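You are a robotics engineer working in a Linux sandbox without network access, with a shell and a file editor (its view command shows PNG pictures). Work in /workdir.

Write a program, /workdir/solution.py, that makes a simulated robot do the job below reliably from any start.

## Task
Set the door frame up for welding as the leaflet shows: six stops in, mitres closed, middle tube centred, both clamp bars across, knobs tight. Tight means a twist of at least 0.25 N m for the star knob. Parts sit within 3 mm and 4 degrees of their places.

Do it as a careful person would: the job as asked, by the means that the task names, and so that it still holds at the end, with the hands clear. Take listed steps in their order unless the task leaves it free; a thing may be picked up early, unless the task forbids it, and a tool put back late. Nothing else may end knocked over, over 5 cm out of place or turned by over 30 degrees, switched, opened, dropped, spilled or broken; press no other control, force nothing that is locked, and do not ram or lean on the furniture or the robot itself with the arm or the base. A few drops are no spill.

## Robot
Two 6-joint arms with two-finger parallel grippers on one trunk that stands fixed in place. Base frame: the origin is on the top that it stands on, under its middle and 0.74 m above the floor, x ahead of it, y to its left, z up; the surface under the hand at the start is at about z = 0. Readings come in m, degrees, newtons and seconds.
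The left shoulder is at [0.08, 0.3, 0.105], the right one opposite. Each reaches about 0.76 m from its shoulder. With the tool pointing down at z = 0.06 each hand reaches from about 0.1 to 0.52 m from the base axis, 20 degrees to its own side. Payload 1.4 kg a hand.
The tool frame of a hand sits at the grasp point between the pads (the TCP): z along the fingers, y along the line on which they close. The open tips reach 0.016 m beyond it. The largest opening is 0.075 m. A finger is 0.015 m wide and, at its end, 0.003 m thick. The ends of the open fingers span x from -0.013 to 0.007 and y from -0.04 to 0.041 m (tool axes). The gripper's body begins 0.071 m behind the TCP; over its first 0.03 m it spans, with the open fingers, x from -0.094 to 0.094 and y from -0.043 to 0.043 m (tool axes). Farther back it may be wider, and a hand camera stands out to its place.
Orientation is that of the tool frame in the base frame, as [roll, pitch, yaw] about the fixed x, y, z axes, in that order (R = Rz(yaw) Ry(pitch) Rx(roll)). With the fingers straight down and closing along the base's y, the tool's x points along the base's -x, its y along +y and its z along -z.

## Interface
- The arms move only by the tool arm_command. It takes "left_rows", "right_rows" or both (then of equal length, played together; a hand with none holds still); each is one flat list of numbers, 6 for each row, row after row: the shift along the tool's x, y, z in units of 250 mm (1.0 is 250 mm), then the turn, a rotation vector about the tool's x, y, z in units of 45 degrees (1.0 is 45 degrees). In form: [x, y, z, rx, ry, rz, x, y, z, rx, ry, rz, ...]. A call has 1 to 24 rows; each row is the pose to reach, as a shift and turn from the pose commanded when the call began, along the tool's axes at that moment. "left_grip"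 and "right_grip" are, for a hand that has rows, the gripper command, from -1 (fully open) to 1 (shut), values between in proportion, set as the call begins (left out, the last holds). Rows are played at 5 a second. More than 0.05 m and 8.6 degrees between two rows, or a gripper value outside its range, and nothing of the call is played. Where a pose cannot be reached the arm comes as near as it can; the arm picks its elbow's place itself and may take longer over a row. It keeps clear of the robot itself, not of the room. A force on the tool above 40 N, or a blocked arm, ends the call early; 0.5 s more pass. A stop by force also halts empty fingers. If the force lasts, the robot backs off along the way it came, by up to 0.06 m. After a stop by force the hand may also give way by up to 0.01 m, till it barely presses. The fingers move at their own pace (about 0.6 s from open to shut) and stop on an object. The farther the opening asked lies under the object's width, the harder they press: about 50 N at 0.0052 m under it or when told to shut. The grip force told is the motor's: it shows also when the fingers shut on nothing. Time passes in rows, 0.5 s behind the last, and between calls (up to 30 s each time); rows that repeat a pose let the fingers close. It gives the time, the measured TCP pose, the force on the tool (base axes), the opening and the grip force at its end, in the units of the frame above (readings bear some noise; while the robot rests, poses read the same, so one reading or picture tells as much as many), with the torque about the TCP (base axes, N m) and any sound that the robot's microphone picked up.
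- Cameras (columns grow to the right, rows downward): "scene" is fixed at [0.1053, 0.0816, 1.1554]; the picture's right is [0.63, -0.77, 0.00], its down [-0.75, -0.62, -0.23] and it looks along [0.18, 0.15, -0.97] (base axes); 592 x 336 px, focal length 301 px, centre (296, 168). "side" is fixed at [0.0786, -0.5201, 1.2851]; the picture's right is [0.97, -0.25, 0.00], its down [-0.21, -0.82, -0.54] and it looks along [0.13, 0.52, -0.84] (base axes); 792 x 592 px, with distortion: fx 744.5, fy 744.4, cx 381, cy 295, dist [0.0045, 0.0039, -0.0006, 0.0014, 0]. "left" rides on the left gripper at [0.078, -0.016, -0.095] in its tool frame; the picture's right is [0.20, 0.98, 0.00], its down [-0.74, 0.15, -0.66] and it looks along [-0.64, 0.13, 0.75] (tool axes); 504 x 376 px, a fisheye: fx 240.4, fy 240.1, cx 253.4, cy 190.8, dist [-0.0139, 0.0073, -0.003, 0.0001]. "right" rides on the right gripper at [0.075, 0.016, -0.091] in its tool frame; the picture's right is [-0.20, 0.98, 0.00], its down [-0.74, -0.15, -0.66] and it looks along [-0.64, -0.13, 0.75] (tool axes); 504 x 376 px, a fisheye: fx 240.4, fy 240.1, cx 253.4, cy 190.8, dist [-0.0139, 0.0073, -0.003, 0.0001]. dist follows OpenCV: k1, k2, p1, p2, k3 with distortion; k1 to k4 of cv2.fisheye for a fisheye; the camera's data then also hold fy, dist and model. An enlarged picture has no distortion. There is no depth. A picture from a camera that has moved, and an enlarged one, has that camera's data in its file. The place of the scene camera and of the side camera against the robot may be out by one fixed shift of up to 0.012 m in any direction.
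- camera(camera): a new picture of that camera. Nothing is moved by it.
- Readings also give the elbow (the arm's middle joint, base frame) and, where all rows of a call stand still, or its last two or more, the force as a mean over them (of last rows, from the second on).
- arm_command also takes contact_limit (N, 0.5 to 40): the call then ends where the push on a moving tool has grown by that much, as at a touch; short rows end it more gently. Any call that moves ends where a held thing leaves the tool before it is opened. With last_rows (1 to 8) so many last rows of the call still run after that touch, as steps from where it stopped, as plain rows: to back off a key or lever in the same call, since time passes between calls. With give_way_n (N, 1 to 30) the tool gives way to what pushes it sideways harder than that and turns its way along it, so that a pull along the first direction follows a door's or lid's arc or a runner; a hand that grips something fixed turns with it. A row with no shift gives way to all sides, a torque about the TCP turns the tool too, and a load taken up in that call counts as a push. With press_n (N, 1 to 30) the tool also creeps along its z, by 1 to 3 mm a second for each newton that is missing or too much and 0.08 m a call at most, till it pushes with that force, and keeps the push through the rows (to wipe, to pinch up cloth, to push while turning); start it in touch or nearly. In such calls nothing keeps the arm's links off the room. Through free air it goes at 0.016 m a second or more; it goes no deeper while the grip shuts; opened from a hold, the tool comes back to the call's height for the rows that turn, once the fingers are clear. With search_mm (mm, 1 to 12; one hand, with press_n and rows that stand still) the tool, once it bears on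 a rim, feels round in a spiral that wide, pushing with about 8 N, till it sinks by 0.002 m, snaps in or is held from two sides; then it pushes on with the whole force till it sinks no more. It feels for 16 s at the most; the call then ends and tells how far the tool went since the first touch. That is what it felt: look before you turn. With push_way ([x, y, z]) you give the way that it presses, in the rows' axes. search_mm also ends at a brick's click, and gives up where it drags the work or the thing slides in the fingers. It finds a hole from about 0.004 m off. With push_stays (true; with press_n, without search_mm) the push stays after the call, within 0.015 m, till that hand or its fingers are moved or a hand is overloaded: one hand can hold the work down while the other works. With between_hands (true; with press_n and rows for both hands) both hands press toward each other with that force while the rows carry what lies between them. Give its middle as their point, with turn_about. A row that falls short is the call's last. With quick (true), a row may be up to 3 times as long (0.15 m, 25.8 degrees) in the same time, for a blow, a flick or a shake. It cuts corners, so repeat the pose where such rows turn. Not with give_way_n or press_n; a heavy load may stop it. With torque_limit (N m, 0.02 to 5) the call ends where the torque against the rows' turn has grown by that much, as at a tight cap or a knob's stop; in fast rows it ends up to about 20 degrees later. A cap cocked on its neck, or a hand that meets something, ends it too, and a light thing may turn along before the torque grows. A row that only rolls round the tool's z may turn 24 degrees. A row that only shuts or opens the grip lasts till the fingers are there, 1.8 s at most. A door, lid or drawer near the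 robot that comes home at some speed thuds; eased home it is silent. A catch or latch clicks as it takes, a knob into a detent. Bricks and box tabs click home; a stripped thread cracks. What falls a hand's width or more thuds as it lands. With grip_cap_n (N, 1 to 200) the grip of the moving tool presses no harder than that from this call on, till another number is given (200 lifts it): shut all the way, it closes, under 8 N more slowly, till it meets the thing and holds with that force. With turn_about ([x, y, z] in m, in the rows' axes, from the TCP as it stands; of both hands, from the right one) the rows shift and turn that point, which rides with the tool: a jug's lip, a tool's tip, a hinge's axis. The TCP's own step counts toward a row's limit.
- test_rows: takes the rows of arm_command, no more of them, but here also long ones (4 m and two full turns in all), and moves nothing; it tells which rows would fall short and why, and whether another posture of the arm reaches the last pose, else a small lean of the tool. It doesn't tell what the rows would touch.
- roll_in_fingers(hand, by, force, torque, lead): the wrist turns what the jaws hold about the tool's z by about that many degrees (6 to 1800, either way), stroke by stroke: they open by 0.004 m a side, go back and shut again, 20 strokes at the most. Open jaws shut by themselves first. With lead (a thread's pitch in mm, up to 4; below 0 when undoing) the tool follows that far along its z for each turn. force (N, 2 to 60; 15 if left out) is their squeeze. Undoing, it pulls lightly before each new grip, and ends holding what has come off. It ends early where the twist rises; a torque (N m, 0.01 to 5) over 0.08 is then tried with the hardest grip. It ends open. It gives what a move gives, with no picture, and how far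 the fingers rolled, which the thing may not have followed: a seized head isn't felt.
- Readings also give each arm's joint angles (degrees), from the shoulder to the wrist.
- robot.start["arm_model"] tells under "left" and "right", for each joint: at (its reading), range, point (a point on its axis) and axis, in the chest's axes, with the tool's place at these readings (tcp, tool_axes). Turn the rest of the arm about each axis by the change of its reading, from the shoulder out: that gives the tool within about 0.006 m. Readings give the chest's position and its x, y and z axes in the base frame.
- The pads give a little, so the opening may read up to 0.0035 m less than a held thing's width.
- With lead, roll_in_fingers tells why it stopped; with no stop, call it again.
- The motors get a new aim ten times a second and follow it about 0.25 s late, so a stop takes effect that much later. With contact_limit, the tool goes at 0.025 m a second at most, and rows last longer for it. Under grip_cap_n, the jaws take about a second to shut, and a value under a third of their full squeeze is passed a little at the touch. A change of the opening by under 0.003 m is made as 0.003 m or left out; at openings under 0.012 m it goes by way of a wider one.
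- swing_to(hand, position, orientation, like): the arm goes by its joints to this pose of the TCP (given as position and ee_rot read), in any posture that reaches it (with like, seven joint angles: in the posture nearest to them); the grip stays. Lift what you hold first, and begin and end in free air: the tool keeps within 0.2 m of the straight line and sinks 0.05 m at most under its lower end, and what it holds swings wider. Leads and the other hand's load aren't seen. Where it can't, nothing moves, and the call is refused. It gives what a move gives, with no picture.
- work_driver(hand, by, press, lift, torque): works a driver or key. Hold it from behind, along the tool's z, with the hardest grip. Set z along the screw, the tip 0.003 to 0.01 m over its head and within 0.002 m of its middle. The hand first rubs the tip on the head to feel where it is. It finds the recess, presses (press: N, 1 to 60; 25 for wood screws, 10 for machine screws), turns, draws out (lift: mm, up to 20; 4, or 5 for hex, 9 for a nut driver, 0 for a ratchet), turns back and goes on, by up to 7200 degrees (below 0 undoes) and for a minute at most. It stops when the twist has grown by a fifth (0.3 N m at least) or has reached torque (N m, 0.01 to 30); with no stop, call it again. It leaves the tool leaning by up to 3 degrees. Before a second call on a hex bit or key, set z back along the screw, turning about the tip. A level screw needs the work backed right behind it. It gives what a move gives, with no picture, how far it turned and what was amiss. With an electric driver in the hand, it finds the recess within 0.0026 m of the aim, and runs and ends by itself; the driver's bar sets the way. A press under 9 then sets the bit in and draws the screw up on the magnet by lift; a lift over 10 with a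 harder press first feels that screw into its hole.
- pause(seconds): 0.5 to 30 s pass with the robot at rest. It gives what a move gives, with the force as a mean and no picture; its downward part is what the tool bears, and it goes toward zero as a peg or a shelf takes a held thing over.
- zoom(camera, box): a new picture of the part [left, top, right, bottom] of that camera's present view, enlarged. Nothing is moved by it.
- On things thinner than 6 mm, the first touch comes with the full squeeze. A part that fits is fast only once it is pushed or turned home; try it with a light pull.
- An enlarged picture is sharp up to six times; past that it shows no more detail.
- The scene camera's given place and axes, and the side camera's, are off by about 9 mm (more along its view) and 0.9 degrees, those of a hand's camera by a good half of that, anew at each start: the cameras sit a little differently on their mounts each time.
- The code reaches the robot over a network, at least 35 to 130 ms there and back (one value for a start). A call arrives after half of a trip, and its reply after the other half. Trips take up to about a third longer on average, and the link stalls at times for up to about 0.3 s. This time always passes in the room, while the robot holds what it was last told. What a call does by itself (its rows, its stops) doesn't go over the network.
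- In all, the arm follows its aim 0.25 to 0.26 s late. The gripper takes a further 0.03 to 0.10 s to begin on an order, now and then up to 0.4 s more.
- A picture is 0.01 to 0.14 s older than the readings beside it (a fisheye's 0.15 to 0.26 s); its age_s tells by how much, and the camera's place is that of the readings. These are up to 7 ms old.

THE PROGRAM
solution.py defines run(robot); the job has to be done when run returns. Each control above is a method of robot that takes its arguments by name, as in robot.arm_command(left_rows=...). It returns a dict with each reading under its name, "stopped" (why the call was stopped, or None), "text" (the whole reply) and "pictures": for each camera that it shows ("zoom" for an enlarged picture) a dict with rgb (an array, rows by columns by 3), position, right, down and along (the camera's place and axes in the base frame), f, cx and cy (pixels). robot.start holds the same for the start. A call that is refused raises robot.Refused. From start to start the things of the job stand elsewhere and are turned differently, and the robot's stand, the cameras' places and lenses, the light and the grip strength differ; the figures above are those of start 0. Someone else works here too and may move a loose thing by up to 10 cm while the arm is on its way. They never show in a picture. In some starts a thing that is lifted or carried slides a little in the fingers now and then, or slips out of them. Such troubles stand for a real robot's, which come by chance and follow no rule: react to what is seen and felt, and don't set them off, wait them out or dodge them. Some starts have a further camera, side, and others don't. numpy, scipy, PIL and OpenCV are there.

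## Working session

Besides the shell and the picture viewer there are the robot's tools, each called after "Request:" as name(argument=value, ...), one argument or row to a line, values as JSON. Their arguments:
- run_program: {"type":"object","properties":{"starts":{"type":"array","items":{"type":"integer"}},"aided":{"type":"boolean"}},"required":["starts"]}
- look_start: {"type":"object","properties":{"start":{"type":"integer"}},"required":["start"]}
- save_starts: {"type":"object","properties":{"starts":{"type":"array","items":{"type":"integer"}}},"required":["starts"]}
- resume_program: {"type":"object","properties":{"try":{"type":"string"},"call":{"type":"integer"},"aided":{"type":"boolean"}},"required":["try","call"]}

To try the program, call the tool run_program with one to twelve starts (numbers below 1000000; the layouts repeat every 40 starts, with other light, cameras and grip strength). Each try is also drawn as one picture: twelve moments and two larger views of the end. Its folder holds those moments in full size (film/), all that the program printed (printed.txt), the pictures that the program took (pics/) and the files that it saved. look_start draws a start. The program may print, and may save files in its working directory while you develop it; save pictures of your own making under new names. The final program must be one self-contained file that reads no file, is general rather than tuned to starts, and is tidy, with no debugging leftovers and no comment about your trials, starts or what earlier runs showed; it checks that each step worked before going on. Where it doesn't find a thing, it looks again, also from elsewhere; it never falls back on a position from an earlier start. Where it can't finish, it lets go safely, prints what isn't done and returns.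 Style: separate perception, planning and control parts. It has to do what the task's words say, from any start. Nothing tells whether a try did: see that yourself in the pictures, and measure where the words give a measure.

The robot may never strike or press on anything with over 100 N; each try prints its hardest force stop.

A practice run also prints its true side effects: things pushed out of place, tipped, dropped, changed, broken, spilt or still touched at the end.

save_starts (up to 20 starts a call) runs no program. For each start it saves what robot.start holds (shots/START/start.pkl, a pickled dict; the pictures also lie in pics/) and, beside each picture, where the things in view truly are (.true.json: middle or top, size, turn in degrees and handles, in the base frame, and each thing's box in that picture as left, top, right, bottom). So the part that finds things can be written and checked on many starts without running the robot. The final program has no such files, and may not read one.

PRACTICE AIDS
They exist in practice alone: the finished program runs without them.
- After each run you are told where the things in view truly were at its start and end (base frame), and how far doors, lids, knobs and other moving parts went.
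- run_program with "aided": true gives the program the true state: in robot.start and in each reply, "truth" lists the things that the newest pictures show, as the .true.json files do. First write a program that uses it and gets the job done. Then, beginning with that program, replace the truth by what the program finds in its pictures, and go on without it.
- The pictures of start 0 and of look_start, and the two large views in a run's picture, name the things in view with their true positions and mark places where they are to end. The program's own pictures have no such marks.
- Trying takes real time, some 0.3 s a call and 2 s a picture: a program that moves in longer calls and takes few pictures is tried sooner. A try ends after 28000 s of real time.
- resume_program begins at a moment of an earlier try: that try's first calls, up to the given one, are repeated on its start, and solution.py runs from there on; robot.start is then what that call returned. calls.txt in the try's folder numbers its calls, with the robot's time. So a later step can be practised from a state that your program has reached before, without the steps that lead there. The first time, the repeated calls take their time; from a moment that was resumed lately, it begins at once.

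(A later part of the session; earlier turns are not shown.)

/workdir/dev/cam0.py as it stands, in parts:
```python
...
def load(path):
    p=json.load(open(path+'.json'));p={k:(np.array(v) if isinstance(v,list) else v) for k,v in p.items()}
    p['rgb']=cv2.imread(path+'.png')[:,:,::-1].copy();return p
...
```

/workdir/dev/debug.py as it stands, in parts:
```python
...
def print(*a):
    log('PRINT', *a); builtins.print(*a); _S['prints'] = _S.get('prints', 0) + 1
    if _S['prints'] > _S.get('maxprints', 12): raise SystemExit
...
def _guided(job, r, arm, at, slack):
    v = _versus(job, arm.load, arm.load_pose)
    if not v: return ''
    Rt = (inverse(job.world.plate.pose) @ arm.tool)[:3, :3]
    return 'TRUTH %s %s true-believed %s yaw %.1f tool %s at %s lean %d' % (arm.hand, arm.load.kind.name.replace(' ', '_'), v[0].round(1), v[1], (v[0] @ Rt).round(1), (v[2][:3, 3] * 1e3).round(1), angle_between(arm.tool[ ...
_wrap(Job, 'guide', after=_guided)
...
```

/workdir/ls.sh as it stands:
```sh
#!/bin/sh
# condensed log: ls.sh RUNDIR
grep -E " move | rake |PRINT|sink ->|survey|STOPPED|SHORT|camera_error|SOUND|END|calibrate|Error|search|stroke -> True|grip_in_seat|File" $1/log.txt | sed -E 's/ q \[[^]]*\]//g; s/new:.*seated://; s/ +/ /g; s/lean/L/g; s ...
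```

```bash
cd /workdir && for s in 3 31 1 28 35 2 11 12 13 15 16; do echo "== $s"; awk '/ move (left|right) (short|middle)/{p=1} / move (left|right) (clamp|long|stop|star)/{p=0} p' runs/030_start$s/log.txt | grep -E " move .*==>.*(column|the middle)|sink ->|guide|grip_in" | awk '/guide/{g=$0; next} /sink -> False/{print g; print "   BLOCK"; next} /sink -> True/{print g; print "   OK"; next} {print}' | sed -E 's/ q \[[^]]*\]//g; s/ +/ /g; s/^ [0-9]+ [0-9]+//; s/guide -> TRUTH (left|right) [a-z_]*//; s/None at.*==>//; s/true-believed/tb/' | paste -sd' ' | sed -E 's/ (BLOCK|OK) / \1\n/g; s/ move /\nmove /g' | cut -c1-200; done 2>&1 | grep -v "^$" | head -130
```

```text
== 3
move right short tube  right short tube column A at [355. -54. 34.] lean 10 gap 16   tb [-0.1 -0.5 1. ] yaw -0.1 tool [-0. -0.5 -1. ] at [ -0.9 101.5 11. ] lean 9  OK
move right short tube  right short tube column F at [ 356. -257. 34.] lean 0 gap 16   tb [ 1. -0.5 -3. ] yaw -0.1 tool [-1. -0.5 3. ] at [ 0. -102.5 31. ] lean 0  BLOCK
  tb [ 0.2 -0.2 -0.9] yaw -0.1 tool [-0.2 -0.2 0.9] at [ -0.2 -102.8 31.9] lean 2  BLOCK
  tb [ 0.5 -0.3 -0.8] yaw 0.1 tool [-0.5 -0.3 0.8] at [ -1.5 -102.7 31.8] lean 2  BLOCK
  tb [ 0.5 -0.3 -0.3] yaw 0.0 tool [-0.5 -0.3 0.3] at [ 1.5 -102.7 31.3] lean 2  BLOCK
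  tb [ 0.4 0.5 -1.2] yaw 0.8 tool [-0.5 0.4 1.2] at [ -0.4 -103.5 31.2] lean 2  BLOCK
  tb [ 0.2 -0.5 -1. ] yaw 0.6 tool [-0.2 -0.5 1. ] at [ -0.2 -101.5 31. ] lean 2  BLOCK
  tb [ 0.8 -0.3 -0.3] yaw -0.1 tool [-0.8 -0.3 0.3] at [ -2.8 -102.7 31.3] lean 2  BLOCK
  tb [ 0.5 -0.2 -1.2] yaw 0.8 tool [-0.6 -0.2 1.2] at [ 2.5 -102.8 32.2] lean 1  BLOCK
move right short tube  right short tube column A at [355. -54. 34.] lean 10 gap 16  grip_in_seat  
move right short tube  right short tube column F at [ 356. -257. 34.] lean 0 gap 16   tb [-0.9 0.3 0.2] yaw 0.9 tool [ 0.9 0.3 -0.2] at [ -0.1 -102.3 10.8] lean 0  OK
move right short tube  right short tube column F at [ 356. -257. 34.] lean 10 gap 16  grip_in_seat  
move right short tube  right short tube column F at [ 356. -257. 34.] lean 10 gap 16  grip_in_seat  
move right middle tube  right middle tube the middle at [ 355. -155. 34.] lean 0 gap 16   tb [-0.4 -0.9 0.2] yaw 0.1 tool [ 0.4 -0.9 -0.2] at [ 0.4 -0.1 32.8] lean 0  BLOCK
  tb [ 0.4 0. -0.1] yaw -0.2 tool [-0.4 0. 0.1] at [ 0.6 -0. 12.1] lean 0  OK
== 31
move left short tube  left short tube column F at [358. 139. 34.] lean 0 gap 16   tb [ 0.5 0.2 -0.4] yaw 0.1 tool [-0.5 0.2 0.4] at [ 0.5 -102.2 11.4] lean 0  OK
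move left short tube  left short tube column A at [359. 342. 34.] lean 10 gap 16   tb [0.4 0.3 0.5] yaw -0.0 tool [-0.4 0.3 -0.5] at [ 0.6 101.7 11.5] lean 9  OK
== 1
move left short tube  left short tube column A at [356. 155. 34.] lean 10 gap 16   tb [-0.1 -0.5 1. ] yaw 0.9 tool [-0.1 -0.5 -1. ] at [ 1.1 101.5 11. ] lean 8  OK
move left short tube  left short tube column A at [356. 155. 34.] lean 10 gap 16  grip_in_seat  
move right short tube  right short tube column F at [352. -49. 34.] lean 20 gap 16   tb [-0.5 0.5 1.2] yaw -0.0 tool [ 0.1 0.5 -1.3] at [ -0.5 -102.5 31.8] lean 18  BLOCK
  tb [-0.1 0.1 1.2] yaw -0.8 tool [-0.3 0.1 -1.2] at [ 0.1 -102.1 11.8] lean 18  OK
move left middle tube  left middle tube the middle at [354. 53. 34.] lean 0 gap 16   tb [ 0.6 -0.3 -0.3] yaw -0.1 tool [-0.6 -0.3 0.3] at [ 0.4 0.3 32.3] lean 2  BLOCK
  tb [0.2 0.4 0.3] yaw 0.1 tool [-0.1 0.4 -0.3] at [-0.2 0.6 10.7] lean 2  OK
== 28
move right short tube  right short tube column A at [ 342. -151. 34.] lean 10 gap 16   tb [-0.1 0.6 1.1] yaw 0.9 tool [-0.1 0.6 -1.1] at [ -0.9 101.4 11.9] lean 9  OK
move right short tube  right short tube column F at [ 340. -355. 34.] lean 10 gap 16   tb [ 1. -0.1 0.9] yaw -0.0 tool [-0.9 -0.1 -1.1] at [ 1. -102.9 31.1] lean 10  BLOCK
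  tb [ 0.2 -0.2 -0.4] yaw -0.8 tool [-0.3 -0.2 0.4] at [ 0.8 -101.8 11.4] lean 10  OK
move right short tube  right short tube column F at [ 340. -355. 34.] lean 0 gap 16  grip_in_seat  
move right middle tube  right middle tube the middle at [ 341. -253. 34.] lean 10 gap 16   tb [0.3 0. 2. ] yaw -0.0 tool [ 0. 0. -2.1] at [ 0.7 -0. 12. ] lean 9  OK
== 35
move right short tube  right short tube column F at [ 365. -252. 34.] lean 0 gap 16   tb [ 0.8 -0.4 -0.5] yaw 0.0 tool [-0.8 -0.4 0.5] at [ 1.2 -102.6 31.5] lean 0  BLOCK
  tb [ 1.6 -0.8 6.1] yaw 0.2 tool [-1.6 -0.8 -6.1] at [ -0.6 -102.2 10.9] lean 0  OK
move right short tube  right short tube column A at [368. -49. 34.] lean 10 gap 16 
move right short tube  right short tube column A at [368. -49. 34.] lean 10 gap 16   tb [0.4 0. 0.5] yaw 0.8 tool [-0.5 0. -0.5] at [ -0.4 102. 11.5] lean 9  OK
move left middle tube  left middle tube the middle at [ 367. -151. 34.] lean 20 gap 16   tb [ 0.3 0.4 -0.4] yaw -0.0 tool [ 0.1 -0.4 0.5] at [-0.3 -0.4 24.4] lean 23  BLOCK
  tb [0.1 0.2 0.1] yaw -0.2 tool [ 0.1 -0.2 -0.1] at [ 0.9 -0.2 10.9] lean 22  OK
== 2
move left short tube  left short tube column A at [355. 95. 34.] lean 10 gap 16   tb [ 0.4 -0.9 6.7] yaw -0.0 tool [-1.5 -0.8 -6.5] at [ -1.4 102.9 27.3] lean 8  BLOCK
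  tb [-0.2 -1.1 5.7] yaw -0.1 tool [-0.7 -1.1 -5.7] at [ -0.8 103.1 27.3] lean 9  BLOCK
  tb [ 2. -0.8 -0.8] yaw 0.3 tool [-1.8 -0.8 1.1] at [ 1. 102.8 31.8] lean 10  BLOCK
  tb [ 0.5 -0.4 5.8] yaw 0.1 tool [-1.5 -0.3 -5.7] at [ -2.5 102.4 27.2] lean 9  BLOCK
  tb [-0.3 -0.2 1.4] yaw -0.1 tool [ 0.1 -0.2 -1.5] at [ -0.7 103.2 10.6] lean 9  OK
move left short tube  left short tube column F at [ 357. -108. 34.] lean 30 gap 16   tb [-0.9 0. 0.3] yaw 0.3 tool [ 0.6 0. -0.7] at [ 0.9 -102. 11.7] lean 31  OK
move left middle tube  left middle tube the middle at [356. -7. 34.] lean 0 gap 16   tb [-0.4 -0.3 1.5] yaw 0.1 tool [ 0.3 -0.3 -1.5] at [ 0.4 0.3 11.5] lean 1  OK
== 11
move left short tube  left short tube column F at [357. 50. 34.] lean 0 gap 16   tb [ 0.2 -0.1 0.3] yaw -0.0 tool [-0.2 -0.1 -0.3] at [ 0.8 -101.9 10.7] lean 0  OK
move left short tube  left short tube column A at [356. 254. 34.] lean 0 gap 16   tb [ 0.4 -1. 6.7] yaw -0.1 tool [-0.5 -1. -6.7] at [ -1.4 103. 27.3] lean 0  BLOCK
  tb [-0.8 -1.1 6.6] yaw 0.1 tool [ 0.7 -1.1 -6.6] at [ -0.2 103.1 27.4] lean 1  BLOCK
  tb [ 0.1 -0.1 1.4] yaw 0.9 tool [-0.1 -0.1 -1.4] at [ 0.9 103.1 31.6] lean 1  BLOCK
  tb [ 0.6 -0.1 5.1] yaw 0.0 tool [-0.6 -0. -5.1] at [ -2.6 103.1 26.9] lean 0  BLOCK
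  tb [-0.7 -0.2 1.3] yaw -0.0 tool [ 0.6 -0.2 -1.3] at [ -0.3 103.2 10.7] lean 1  OK
move left short tube  left short tube column A at [356. 254. 34.] lean 10 gap 16  grip_in_seat  
move left middle tube  left middle tube the middle at [356. 152. 34.] lean 0 gap 16   tb [ 0.1 0. -0.6] yaw 0.1 tool [-0.1 0. 0.6] at [-0.1 -0. 12.6] lean 1  OK
== 12
move left short tube  left short tube column A at [356. 57. 34.] lean 0 gap 16   tb [ 0.1 -0.1 0.6] yaw 0.4 tool [-0. -0.1 -0.6] at [ -1.1 103.1 31.4] lean 0  BLOCK
  tb [0.3 0.3 1.3] yaw -0.1 tool [-0.3 0.3 -1.3] at [ -0.3 101.7 11.7] lean 0  OK
move right short tube  right short tube column F at [ 357. -147. 34.] lean 0 gap 16   tb [ 0.8 -0.2 0.2] yaw 0.0 tool [-0.8 -0.2 -0.2] at [ 0.2 -102.8 31.8] lean 0  BLOCK
  tb [ 0.7 0. -0.4] yaw -0.2 tool [-0.7 0. 0.4] at [ 0.3 -102. 11.4] lean 0  OK
move right middle tube  right middle tube the middle at [357. -45. 34.] lean 0 gap 16   tb [ 2. 2. 22.7] yaw -0.1 tool [ -1.5 2. -22.8] at [ 0. 0. 32.3] lean 1  BLOCK
  tb [ 0.3 0.2 -0.1] yaw -0.8 tool [-0.3 0.2 0.1] at [-0.3 -0.2 32.1] lean 2  BLOCK
  tb [ 0. -0.6 -0.4] yaw -1.1 tool [-0. -0.6 0.4] at [ 1. -0.4 32.4] lean 2  BLOCK
  tb [-0.1 -0.3 -0.6] yaw -0.9 tool [ 0. -0.3 0.6] at [-0.9 0.3 10.6] lean 2  OK
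== 13
move left short tube  left short tube column F at [346. 154. 34.] lean 0 gap 16   tb [ 0.9 0.1 -1.2] yaw -0.2 tool [-0.9 0. 1.2] at [ -0.9 -103.1 31.2] lean 0  BLOCK
  tb [ 0.6 -0.4 0.3] yaw 0.3 tool [-0.6 -0.4 -0.4] at [ -0.6 -102.6 31.7] lean 2  BLOCK
  tb [-0.5 -0.1 0.4] yaw 0.0 tool [ 0.5 -0. -0.4] at [ -2.5 -101.9 11.6] lean 3  OK
move left short tube  left short tube column F at [346. 154. 34.] lean 0 gap 16  grip_in_seat  
move left short tube  left short tube column A at [345. 358. 34.] lean 10 gap 16   tb [-0.1 -0.3 0.6] yaw 0.2 tool [ 0. -0.3 -0.6] at [ 0.1 101.3 11.4] lean 8  OK
move left middle tube  left middle tube the middle at [346. 256. 34.] lean 0 gap 16   tb [ 0.6 -0. -0.1] yaw 0.0 tool [-0.6 -0. 0.1] at [-0.6 0. 11.1] lean 2  OK
== 15
move left short tube  left short tube column A at [360. 160. 34.] lean 10 gap 16   tb [ 0.1 -0.6 0.7] yaw 0.0 tool [-0.2 -0.6 -0.7] at [ 0.9 101.6 11.3] lean 10  OK
move left short tube  left short tube column F at [362. -44. 34.] lean 10 gap 16   tb [-0. -0.5 0.1] yaw -0.2 tool [ 0. -0.5 -0.1] at [ -1. -102.5 30.9] lean 9  BLOCK
  tb [ 0.3 -0.5 -0.2] yaw 0.2 tool [-0.3 -0.5 0.2] at [ -0.3 -102.5 31.2] lean 8  BLOCK
  tb [-0.1 0.2 0.2] yaw 0.0 tool [ 0. 0.2 -0.2] at [ -1.9 -103.2 31.8] lean 8  BLOCK
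  tb [ 0.4 0.4 -0.2] yaw -0.4 tool [-0.4 0.4 0.2] at [ 0.6 -102.4 32.2] lean 9  BLOCK
  tb [-0.3 -0.2 -0.3] yaw -0.1 tool [ 0.3 -0.2 0.2] at [ -0.7 -102.8 12.3] lean 9  OK
move right short tube  right short tube column F at [362. -44. 34.] lean 0 gap 16  grip_in_seat  
move left middle tube  left middle tube the middle at [361. 58. 34.] lean 0 gap 16   tb [ 0. -0.4 -0.1] yaw -0.0 tool [-0. -0.4 0.1] at [-0. 0.4 11.1] lean 0  OK
== 16
move left short tube  left short tube column F at [354. 53. 34.] lean 0 gap 16   tb [-0. -0.2 0.4] yaw -0.1 tool [ 0. -0.2 -0.4] at [ 0. -101.8 10.6] lean 0  OK
move left short tube  left short tube column A at [354. 256. 34.] lean 10 gap 16   tb [-0.8 -1.3 9.8] yaw -0.1 tool [-0.9 -1.3 -9.8] at [ -0.2 103.3 26.2] lean 9  BLOCK
  tb [-0.9 -0.6 1.3] yaw 0.1 tool [ 0.7 -0.6 -1.4] at [ 0.9 102.6 31.7] lean 8  BLOCK
  tb [-0.2 -0.5 1.5] yaw -0.0 tool [-0.1 -0.5 -1.5] at [ 2.2 102.5 32.5] lean 8  BLOCK
  tb [-2.1 -1. 5.5] yaw 0.1 tool [ 1.2 -1. -5.8] at [ 0.1 103. 27.5] lean 8  BLOCK
  tb [-0.3 -1. 1. ] yaw -0.0 tool [ 0.1 -1. -1.1] at [ 1.3 103. 11. ] lean 8  OK
move left middle tube  left middle tube the middle at [354. 154. 34.] lean 0 gap 16   tb [1.2 0.3 6.7] yaw 0.0 tool [-1.7 0.2 -6.6] at [ 0.8 -0.3 26.3] lean 3  BLOCK
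  tb [ 0.1 -0.1 -0.1] yaw 0.1 tool [-0.1 -0.1 0.1] at [-0.1 0.1 33.1] lean 0  BLOCK
  tb [ 0. -0.2 -0.1] yaw 0.5 tool [-0. -0.2 0.1] at [ 1. 0.2 33.1] lean 1  BLOCK
  tb [0.1 0.3 0.5] yaw -0.1 tool [-0.1 0.3 -0.5] at [-1.1 0.7 11.5] lean 0  OK
```

```bash
cd /workdir && grep -B8 -A3 "can't take" runs/030_start2/log.txt | cut -c1-200 | head -30; grep -B8 -A3 "can't take" runs/030_start12/log.txt | cut -c1-200; cat > tmp/k.py <<'E'
import pickle,numpy as np
np.set_printoptions(linewidth=220,suppress=True,precision=1)
for s in (2,12,35):
  D=pickle.load(open(f'runs/030_start{s}/moves.pkl','rb'))
  for i,d in enumerate(D):
    if abs(d[6]-d[5]).max()<0.25 and d[2] and abs(d[8][-1]-d[6]).max()>1.3 and i>3:
        for e in D[i-1:i+1]: print(s,e[0][0],(e[1] or '-')[:4],e[2],'r0',e[3],'c0',e[4],'read',e[5],'last',e[8][-1])
E
python3 tmp/k.py | grep -B1 -v follow! | head -30
```

```text
 1606 1216   set_opening -> 54.0 w 53.8
 1616 1221   settle -> True err [-0.8  0.9  0.4  0.2 -0.1  0.7] F [-1.3, -1.6, -1.4]
 1617 1222   set_opening -> 0.0 w 34.8
 1627 1224   stroke -> False angle 119 twist 0.10 w 34.8
 1629 1225   set_opening -> 54.0 w 53.8
 1637 1228   settle -> True err [-1.1 -1.  -0.9 -0.1  0.3  0.6] F [0.2, -0.5, 1.9]
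 1638 1229   set_opening -> 0.0 w 34.8
 1646 1231   stroke -> False angle 119 twist 0.06 w 34.8
 1649 1232    SHORT right hand out of reach, approached as far as the arm can row 1 (row 1: the arm can't take that pose from this posture; short by 0.0 m and 3.0 degrees)
 1649 1233    anchor -> right [0. 0. 0. 0. 0. 0.] None
 1649 1233  PRINT Looking again: the arm falls short of a place.
 1662 1238   anchor -> right [ 0.02  0.12 -0.11  0.09 -0.12 -0.08] None
--
 1695 1265   set_opening -> 54.0 w 53.8
 1704 1269   settle -> True err [-1.1 -0.6 -0.6 -0.2  0.1  0.4] F [-0.2, -0.4, 1.5]
 1705 1270   set_opening -> 0.0 w 34.8
 1713 1272   stroke -> False angle 119 twist 0.06 w 34.8
 1716 1273   set_opening -> 54.0 w 53.8
 1725 1277   settle -> True err [-0.4 -0.4 -1.3  0.   0.   0.3] F [-0.7, -0.8, 1.5]
 1726 1278   set_opening -> 0.0 w 34.8
 1736 1280   stroke -> False angle 119 twist 0.04 w 34.8
 1738 1281    SHORT right hand out of reach, approached as far as the arm can row 1 (row 1: the arm can't take that pose from this posture; short by 0.0 m and 3.0 degrees)
 1739 1282    anchor -> right [0. 0. 0. 0. 0. 0.] None
 1739 1282  PRINT Looking again: the arm falls short of a place.
 1752 1287   anchor -> right [-0.01 -0.01  0.13 -0.13 -0.1  -0.01] None
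  657  496      fit#37 plate share 0.87 moved [-0.2  0.   0.2  0.1  0.  -0. ]
  673  510     settle -> False err [ 0.1 -0.2 -0.9 -0.7 -0.2  0. ] F [0.9, -1.7, -1.7]
  673  510    guide -> TRUTH left long_tube true-believed [ 0.3 -0.7 -0.4] yaw -0.0 tool [-0.6  0.3  0.5] at [-51.3  -0.3  18.4] lean 10
  675  511    move_to -> err [-0.3  2.2 -0.8  0.   0.1  0. ] F [-0.8, 3.2, 1.6]
  698  531     settle -> False err [-0.5  1.6 -1.1 -0.1  0.2  0. ] F [-0.2, -1.0, 2.8]
  698  531    guide -> TRUTH left long_tube true-believed [ 1.9 -2.6  7.6] yaw -0.0 tool [-3.9  1.9 -7. ] at [-52.9   1.6  10.4] lean 9
  698  531   sink -> True
  700  532   move_to -> err [ 2.8  1.3 -1.  -0.2  0.1  0.3] F [3.8, -4.5, -0.7]
  702  533    SHORT left hand out of reach, approached as far as the arm can row 1 (row 1: the arm can't take that pose from this posture; short by 0.0 m and 3.0 degrees)
  703  534    anchor -> left [0. 0. 0. 0. 0. 0.] None
  703  534  PRINT Looking again: the arm falls short of a place.
  715  539   anchor -> left [ 0.02 -0.12  0.29 -0.17  0.    0.02] None
2 r - None r0 [ 41.1  26.8  79.2  66.4  86.3 -21.5] c0 [ 41.2  27.3  78.5  67.1  85.6 -22. ] read [ 41.1  26.7  79.3  66.4  86.  -21.6] last [ 41.2  27.3  78.5  67.1  85.6 -22. ]
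2 r star follow! r0 [ 41.1  26.7  79.3  66.4  86.  -21.6] c0 [ 41.2  27.3  78.5  67.1  85.6 -22. ] read [ 40.6  26.4  79.8  65.4  87.6 -12.4] last [ 38.3  24.   78.5  78.1 100.6  96.9]
2 r - None r0 [ 40.9  26.6  79.1  66.3  86.1 -21.6] c0 [ 41.4  27.5  78.5  67.2  85.3 -22.1] read [ 41.   26.6  79.2  66.4  85.7 -21.7] last [ 41.4  27.5  78.5  67.2  85.3 -22.1]
2 r star follow! r0 [ 41.   26.6  79.2  66.4  85.7 -21.7] c0 [ 41.4  27.5  78.5  67.2  85.3 -22.1] read [ 40.6  26.1  79.9  65.5  86.3 -17.6] last [ 38.3  24.   78.5  78.1 100.6  96.9]
2 r - None r0 [ 42.3  25.7  80.3  72.6  79.6 -80.2] c0 [ 42.8  24.   80.7  71.8  78.7 -81. ] read [ 42.3  25.7  80.3  72.6  79.6 -80.2] last [ 42.8  24.   80.7  71.8  78.7 -81. ]
2 r star follow! r0 [ 42.3  25.7  80.3  72.6  79.6 -80.2] c0 [ 42.8  24.   80.7  71.8  78.7 -81. ] read [ 41.5  26.2  79.9  67.3  83.5 -39.8] last [39.2 27.4 78.7 68.5 97.  36.9]
2 l - None r0 [38.1 26.1 80.  67.9 93.9 37.7] c0 [38.1 27.2 78.9 68.9 95.  38.2] read [38.1 26.2 79.9 68.  93.7 37.7] last [38.1 27.2 78.9 68.9 95.  38.2]
2 l star follow! r0 [38.1 26.2 79.9 68.  93.7 37.7] c0 [38.1 27.2 78.9 68.9 95.  38.2] read [38.6 26.1 80.1 66.  90.4 16.8] last [ 41.2  23.8  81.2  75.   76.4 -80. ]
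2 l - None r0 [37.9 26.1 79.9 67.9 93.9 37.7] c0 [37.5 27.2 78.9 69.  95.  38.3] read [37.8 26.  80.  67.9 93.9 37.7] last [37.5 27.2 78.9 69.  95.  38.3]
2 l star follow! r0 [37.8 26.  80.  67.9 93.9 37.7] c0 [37.5 27.2 78.9 69.  95.  38.3] read [38.4 25.9 80.2 66.3 91.6 23.6] last [ 41.2  23.8  81.   75.1  76.4 -80. ]
2 l - None r0 [37.9 26.1 80.1 67.9 93.9 37.5] c0 [37.5 27.2 78.6 69.2 95.  38.2] read [37.9 26.1 80.  67.9 93.9 37.6] last [37.5 27.2 78.6 69.2 95.  38.2]
2 l star follow! r0 [37.9 26.1 80.  67.9 93.9 37.6] c0 [37.5 27.2 78.6 69.2 95.  38.2] read [39.4 26.1 80.  65.8 86.2 -8.2] last [ 41.2  23.8  78.6  75.2  76.4 -80. ]
12 l long follow r0 [  7.2  27.4  93.4  63.1  79.3 -97.6] c0 [  7.4  28.9  93.4  62.3  80.1 -97.1] read [  7.4  25.3  87.   72.3  79.3 -97.6] last [  7.4  23.5  84.8  73.7  80.1 -97.1]
12 l long follow r0 [  7.4  25.3  87.   72.3  79.3 -97.6] c0 [  7.4  23.5  84.8  73.7  80.1 -97.1] read [ 16.9  22.5  79.9  75.5  82.7 -85.5] last [ 55.3  38.8  60.2  74.4  82.1 -34.6]
12 r - None r0 [ 36.   18.5  90.8  62.1  86.8 -23.6] c0 [ 36.   19.5  91.5  61.3  85.9 -24.2] read [ 36.   18.5  90.8  62.   87.1 -23.7] last [ 36.   19.5  91.5  61.3  85.9 -24.2]
12 r star follow! r0 [ 36.   18.5  90.8  62.   87.1 -23.7] c0 [ 36.   19.5  91.5  61.3  85.9 -24.2] read [35.1 18.5 90.9 61.  90.5 -4.1] last [ 32.6  16.7  89.1  73.  102.4  94.3]
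12 r - None r0 [ 36.1  18.7  90.6  62.4  87.  -23.3] c0 [ 36.3  19.5  91.5  63.3  85.7 -24.4] read [ 36.   18.7  90.7  62.3  87.1 -23.7] last [ 36.3  19.5  91.5  63.3  85.7 -24.4]
12 r star follow! r0 [ 36.   18.7  90.7  62.3  87.1 -23.7] c0 [ 36.3  19.5  91.5  63.3  85.7 -24.4] read [35.3 18.5 90.9 61.3 89.7 -8.3] last [ 32.6  16.7  89.1  72.8 102.4  94.3]
12 r - None r0 [ 35.9  18.5  90.6  62.3  87.1 -23.3] c0 [ 36.3  19.5  91.5  63.2  85.8 -24.3] read [ 35.9  18.5  90.6  62.3  86.9 -23.6] last [ 36.3  19.5  91.5  63.2  85.8 -24.3]
12 r star follow! r0 [ 35.9  18.5  90.6  62.3  86.9 -23.6] c0 [ 36.3  19.5  91.5  63.2  85.8 -24.3] read [34.5 18.5 90.6 61.4 93.1 11.5] last [ 32.6  16.8  89.1  72.8 102.4  94.3]
12 r - None r0 [ 46.5  33.8  67.5  69.3  88.4 -12.6] c0 [ 46.4  35.   67.2  70.   87.4 -13.3] read [ 46.5  33.8  67.5  69.3  88.4 -12.7] last [ 46.4  35.   67.2  70.   87.4 -13.3]
12 r star follow! r0 [ 46.5  33.8  67.5  69.3  88.4 -12.7] c0 [ 46.4  35.   67.2  70.   87.4 -13.3] read [46.4 33.4 68.  68.7 89.2 -8.5] last [ 44.2  31.8  66.7  82.   99.5 106.2]
12 r - None r0 [ 46.3  33.8  68.   68.9  88.3 -12.8] c0 [ 46.4  34.9  68.4  69.5  87.4 -13.5] read [ 46.4  33.9  67.8  69.1  88.  -13. ] last [ 46.4  34.9  68.4  69.5  87.4 -13.5]
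12 r star follow! r0 [ 46.4  33.9  67.8  69.1  88.  -13. ] c0 [ 46.4  34.9  68.4  69.5  87.4 -13.5] read [46.  33.6 68.2 68.4 89.5 -4.1] last [ 44.2  31.8  66.7  82.   99.5 106.2]
12 r - None r0 [ 46.6  33.6  68.6  68.4  88.4 -12.4] c0 [ 47.2  34.9  68.9  69.8  87.4 -13.4] read [ 46.6  33.6  68.6  68.5  88.2 -12.7] last [ 47.2  34.9  68.9  69.8  87.4 -13.4]
12 r star follow! r0 [ 46.6  33.6  68.6  68.5  88.2 -12.7] c0 [ 47.2  34.9  68.9  69.8  87.4 -13.4] read [45.1 34.1 67.7 72.6 99.6 52.6] last [ 44.2  34.9  66.7  82.   99.5 106.2]
35 l - None r0 [ 78.5  14.5 108.8  55.1  99.  105.1] c0 [ 78.5  15.4 109.7  53.9  98.2 104.8] read [ 78.6  14.5 108.8  54.9  99.  105.1] last [ 78.5  15.4 109.7  53.9  98.2 104.8]
35 l shor follow r0 [ 78.6  14.5 108.8  54.9  99.  105.1] c0 [ 78.5  15.4 109.7  53.9  98.2 104.8] read [ 78.5  11.5 101.6  64.6  99.  105. ] last [ 78.5  10.2 100.2  65.8  98.2 104.8]
35 r - None r0 [ 56.8  49.   56.4  70.7  81.3 -56.2] c0 [ 56.8  47.1  56.9  70.2  80.3 -56.8] read [ 56.9  49.1  56.2  70.9  81.2 -56.3] last [ 56.8  47.1  56.9  70.2  80.3 -56.8]
35 r shor follow r0 [ 56.9  49.1  56.2  70.9  81.2 -56.3] c0 [ 56.8  47.1  56.9  70.2  80.3 -56.8] read [ 56.8  49.7  44.8  81.5  81.1 -56.3] last [ 56.8  51.6  42.8  83.1  80.3 -56.8]
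```

```bash
cd /workdir && for s in 3 1 28 2 11 12 13 15 16; do echo "== $s"; ./ls.sh runs/030_start$s 400 | awk '/ move (left|right) (short)/{p=1} / move (left|right) (clamp|middle)/{p=0} {if(p){if(/ move /)print last; if(!/survey/)print}; if(/survey/)last=$0}' | sed -E 's/^ *[0-9]+ [0-9]+//; s/ move .*==>//; s/survey -> n=15//; s/sink -> False/X/; s/sink -> True/OK/' | paste -sd' ' | sed -E 's/ (OK|grip_in_seat) / \1\n/g; s/ +/ /g; s/(left|right) short tube column//' | cut -c1-220; done
```

```text
== 3
 lon(-52.9 -1.1 -0.0|1.1) lon(52.7 1.2 -0.0|1.2)  A at [355. -54. 34.] L 10 OK
 lon(-52.8 -0.2 0.0|0.2) lon(52.7 0.9 -0.0|0.9) sho(-1.1 102.2 0.2|1.2) left short tube [200. -80. 10.] L 0 lon(-52.8 0.0 0.0|0.1) lon(52.7 1.3 -0.0|1.4) sho(-1.4 102.1 0.2|1.5) right long tube row 4 at [ 408. -155. 34.]
 lon(-52.8 -0.1 0.0|0.1) lon(53.3 -1.2 0.1|1.4) sho(-1.4 102.1 0.2|1.5) right long tube row 4 at [ 408. -155. 34.] L 0 grip_in_seat
 lon(-52.8 -0.3 0.0|0.3) lon(53.2 -0.7 -0.1|0.8) sho(-1.3 102.2 0.2|1.4) right short tube column F at [ 356. -257. 34.] L 0 X X X X X X X X PRINT Looking again: a short tube does not go into its place. lon(-52.6 -0.2 -0.
 lon(-52.6 -0.2 -0.2|0.7) lon(53.2 -0.1 -0.1|0.4) sho(-0.3 101.4 -0.4|0.7) right short tube column F at [ 356. -257. 34.] L 0 OK
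 lon(-52.7 -0.2 -0.3|0.7) lon(53.5 0.3 0.2|1.0) sho(-0.7 101.4 -0.4|0.9) sho(1.4 -102.2 0.5|1.7) right short tube column F at [ 356. -257. 34.] L 10 grip_in_seat
 lon(-52.9 0.8 -0.2|0.9) lon(53.3 0.3 0.3|0.9) sho(-0.3 101.6 -0.3|0.4) sho(-1.1 -101.5 1.2|1.6) right short tube column F at [ 356. -257. 34.] L 10 grip_in_seat

== 1
 lon(53.0 -0.5 -0.6|1.1) lon(-52.9 0.2 -0.1|0.3)  A at [356. 155. 34.] L 10 OK
 lon(53.0 -0.8 -0.6|1.3) lon(-52.9 0.2 -0.1|0.2) sho(1.4 101.9 0.7|1.6) left long tube row 4 at [406. 52. 34.] L 10 grip_in_seat
 lon(53.1 -0.1 -0.5|1.0) lon(-52.9 0.0 -0.1|0.1) sho(0.9 102.7 1.3|2.1) left short tube column A at [356. 155. 34.] L 10 grip_in_seat
 lon(53.1 -0.2 -0.5|1.0) lon(-52.8 -0.2 0.1|0.3) sho(0.4 102.3 0.8|1.3) right short tube column F at [352. -49. 34.] L 20 X OK
== 28
 lon(-53.0 -0.5 0.1|0.6) lon(52.9 1.0 0.1|1.0)  A at [ 342. -151. 34.] L 10 OK
 lon(-53.1 -0.6 0.2|0.8) lon(53.0 0.4 0.1|0.5) sho(-0.1 101.2 1.0|1.3) right short tube column F at [ 340. -355. 34.] L 10 X OK
 lon(-53.1 -0.7 0.2|0.9) lon(53.0 0.1 0.2|0.5) sho(1.5 -101.1 -0.6|1.8) sho(-0.2 101.2 1.0|1.3) right short tube column F at [ 340. -355. 34.] L 0 grip_in_seat

== 2
 lon(53.3 1.5 0.0|1.5) lon(-52.5 -0.5 -0.2|0.8)  A at [355. 95. 34.] L 10 X X X X OK
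 lon(53.3 1.4 -0.1|1.5) lon(-52.7 -0.8 -0.0|0.8) sho(-0.3 102.5 -0.0|0.9) left short tube column F at [ 357. -108. 34.] L 30 OK
== 11
 lon(52.3 0.6 -0.0|0.9) lon(-52.6 -0.1 0.1|0.5)  F at [357. 50. 34.] L 0 OK
 lon(52.6 0.8 0.3|1.1) lon(-52.9 0.5 -0.3|0.7) sho(-0.7 -101.6 0.1|0.7) left short tube column A at [356. 254. 34.] L 0 X X X X OK
 lon(52.5 -0.1 0.3|0.9) lon(-52.9 0.2 0.3|0.5) sho(-0.4 -101.6 0.1|0.5) sho(-0.9 103.5 -0.6|2.4) left short tube column A at [356. 254. 34.] L 10 grip_in_seat

== 12
 lon(52.3 0.1 0.5|1.4) lon(-52.6 0.1 0.1|0.4)  A at [356. 57. 34.] L 0 X OK
 lon(52.7 -0.1 0.3|0.7) sho(-0.6 101.7 0.2|0.6) lon(-52.7 0.0 0.2|0.5) left short tube [160. 60. 10.] L 10 lon(52.7 -0.1 0.2|0.6) sho(-1.0 101.7 0.2|1.0) lon(-52.7 0.0 0.2|0.5) right short tube column F at [ 357. -147. 3
== 13
 lon(-52.9 -0.0 -0.2|0.3) lon(52.4 -0.9 -0.3|1.3)  F at [346. 154. 34.] L 0 X X OK
 lon(-52.6 2.0 -0.4|2.2) lon(52.4 -0.5 -0.2|1.0) sho(-2.1 -101.8 0.3|2.1) left long tube row 1 at [293. 256. 34.] L 0 grip_in_seat
 lon(-52.8 -0.3 -0.1|0.4) lon(52.4 -0.6 -0.2|0.9) sho(-1.7 -102.5 0.8|2.2) left short tube column F at [346. 154. 34.] L 0 grip_in_seat
 lon(-52.9 0.0 -0.2|0.3) lon(52.8 -0.1 0.3|0.6) sho(-0.7 -101.8 0.6|1.0) left short tube column A at [345. 358. 34.] L 10 OK
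== 15
 lon(52.5 -0.1 -0.5|1.3) lon(-52.3 -0.2 -0.2|0.9)  A at [360. 160. 34.] L 10 OK
 lon(52.6 -0.5 -0.5|1.3) lon(-52.3 -0.3 -0.1|0.8) sho(1.2 101.3 0.4|1.4) left short tube column F at [362. -44. 34.] L 10 X X X X OK
 lon(52.6 -0.6 -0.4|1.2) lon(-52.7 -0.1 -0.4|0.8) sho(0.9 101.2 -0.0|1.0) sho(-1.1 -102.9 -0.6|2.0) right short tube column F at [362. -44. 34.] L 0 grip_in_seat

== 16
 lon(52.9 0.1 0.2|0.4) lon(-52.7 -0.1 -0.5|1.1)  F at [354. 53. 34.] L 0 OK
 lon(53.0 0.6 0.2|0.7) lon(-52.6 0.7 -0.6|1.5) sho(-0.6 -101.4 -0.1|0.7) left long tube row 1 at [301. 154. 34.] L 0 grip_in_seat
 lon(53.0 0.5 0.2|0.7) lon(-52.5 0.3 -0.7|1.6) sho(-0.3 -101.3 -0.4|0.7) left short tube column A at [354. 256. 34.] L 10 X X X X OK
```

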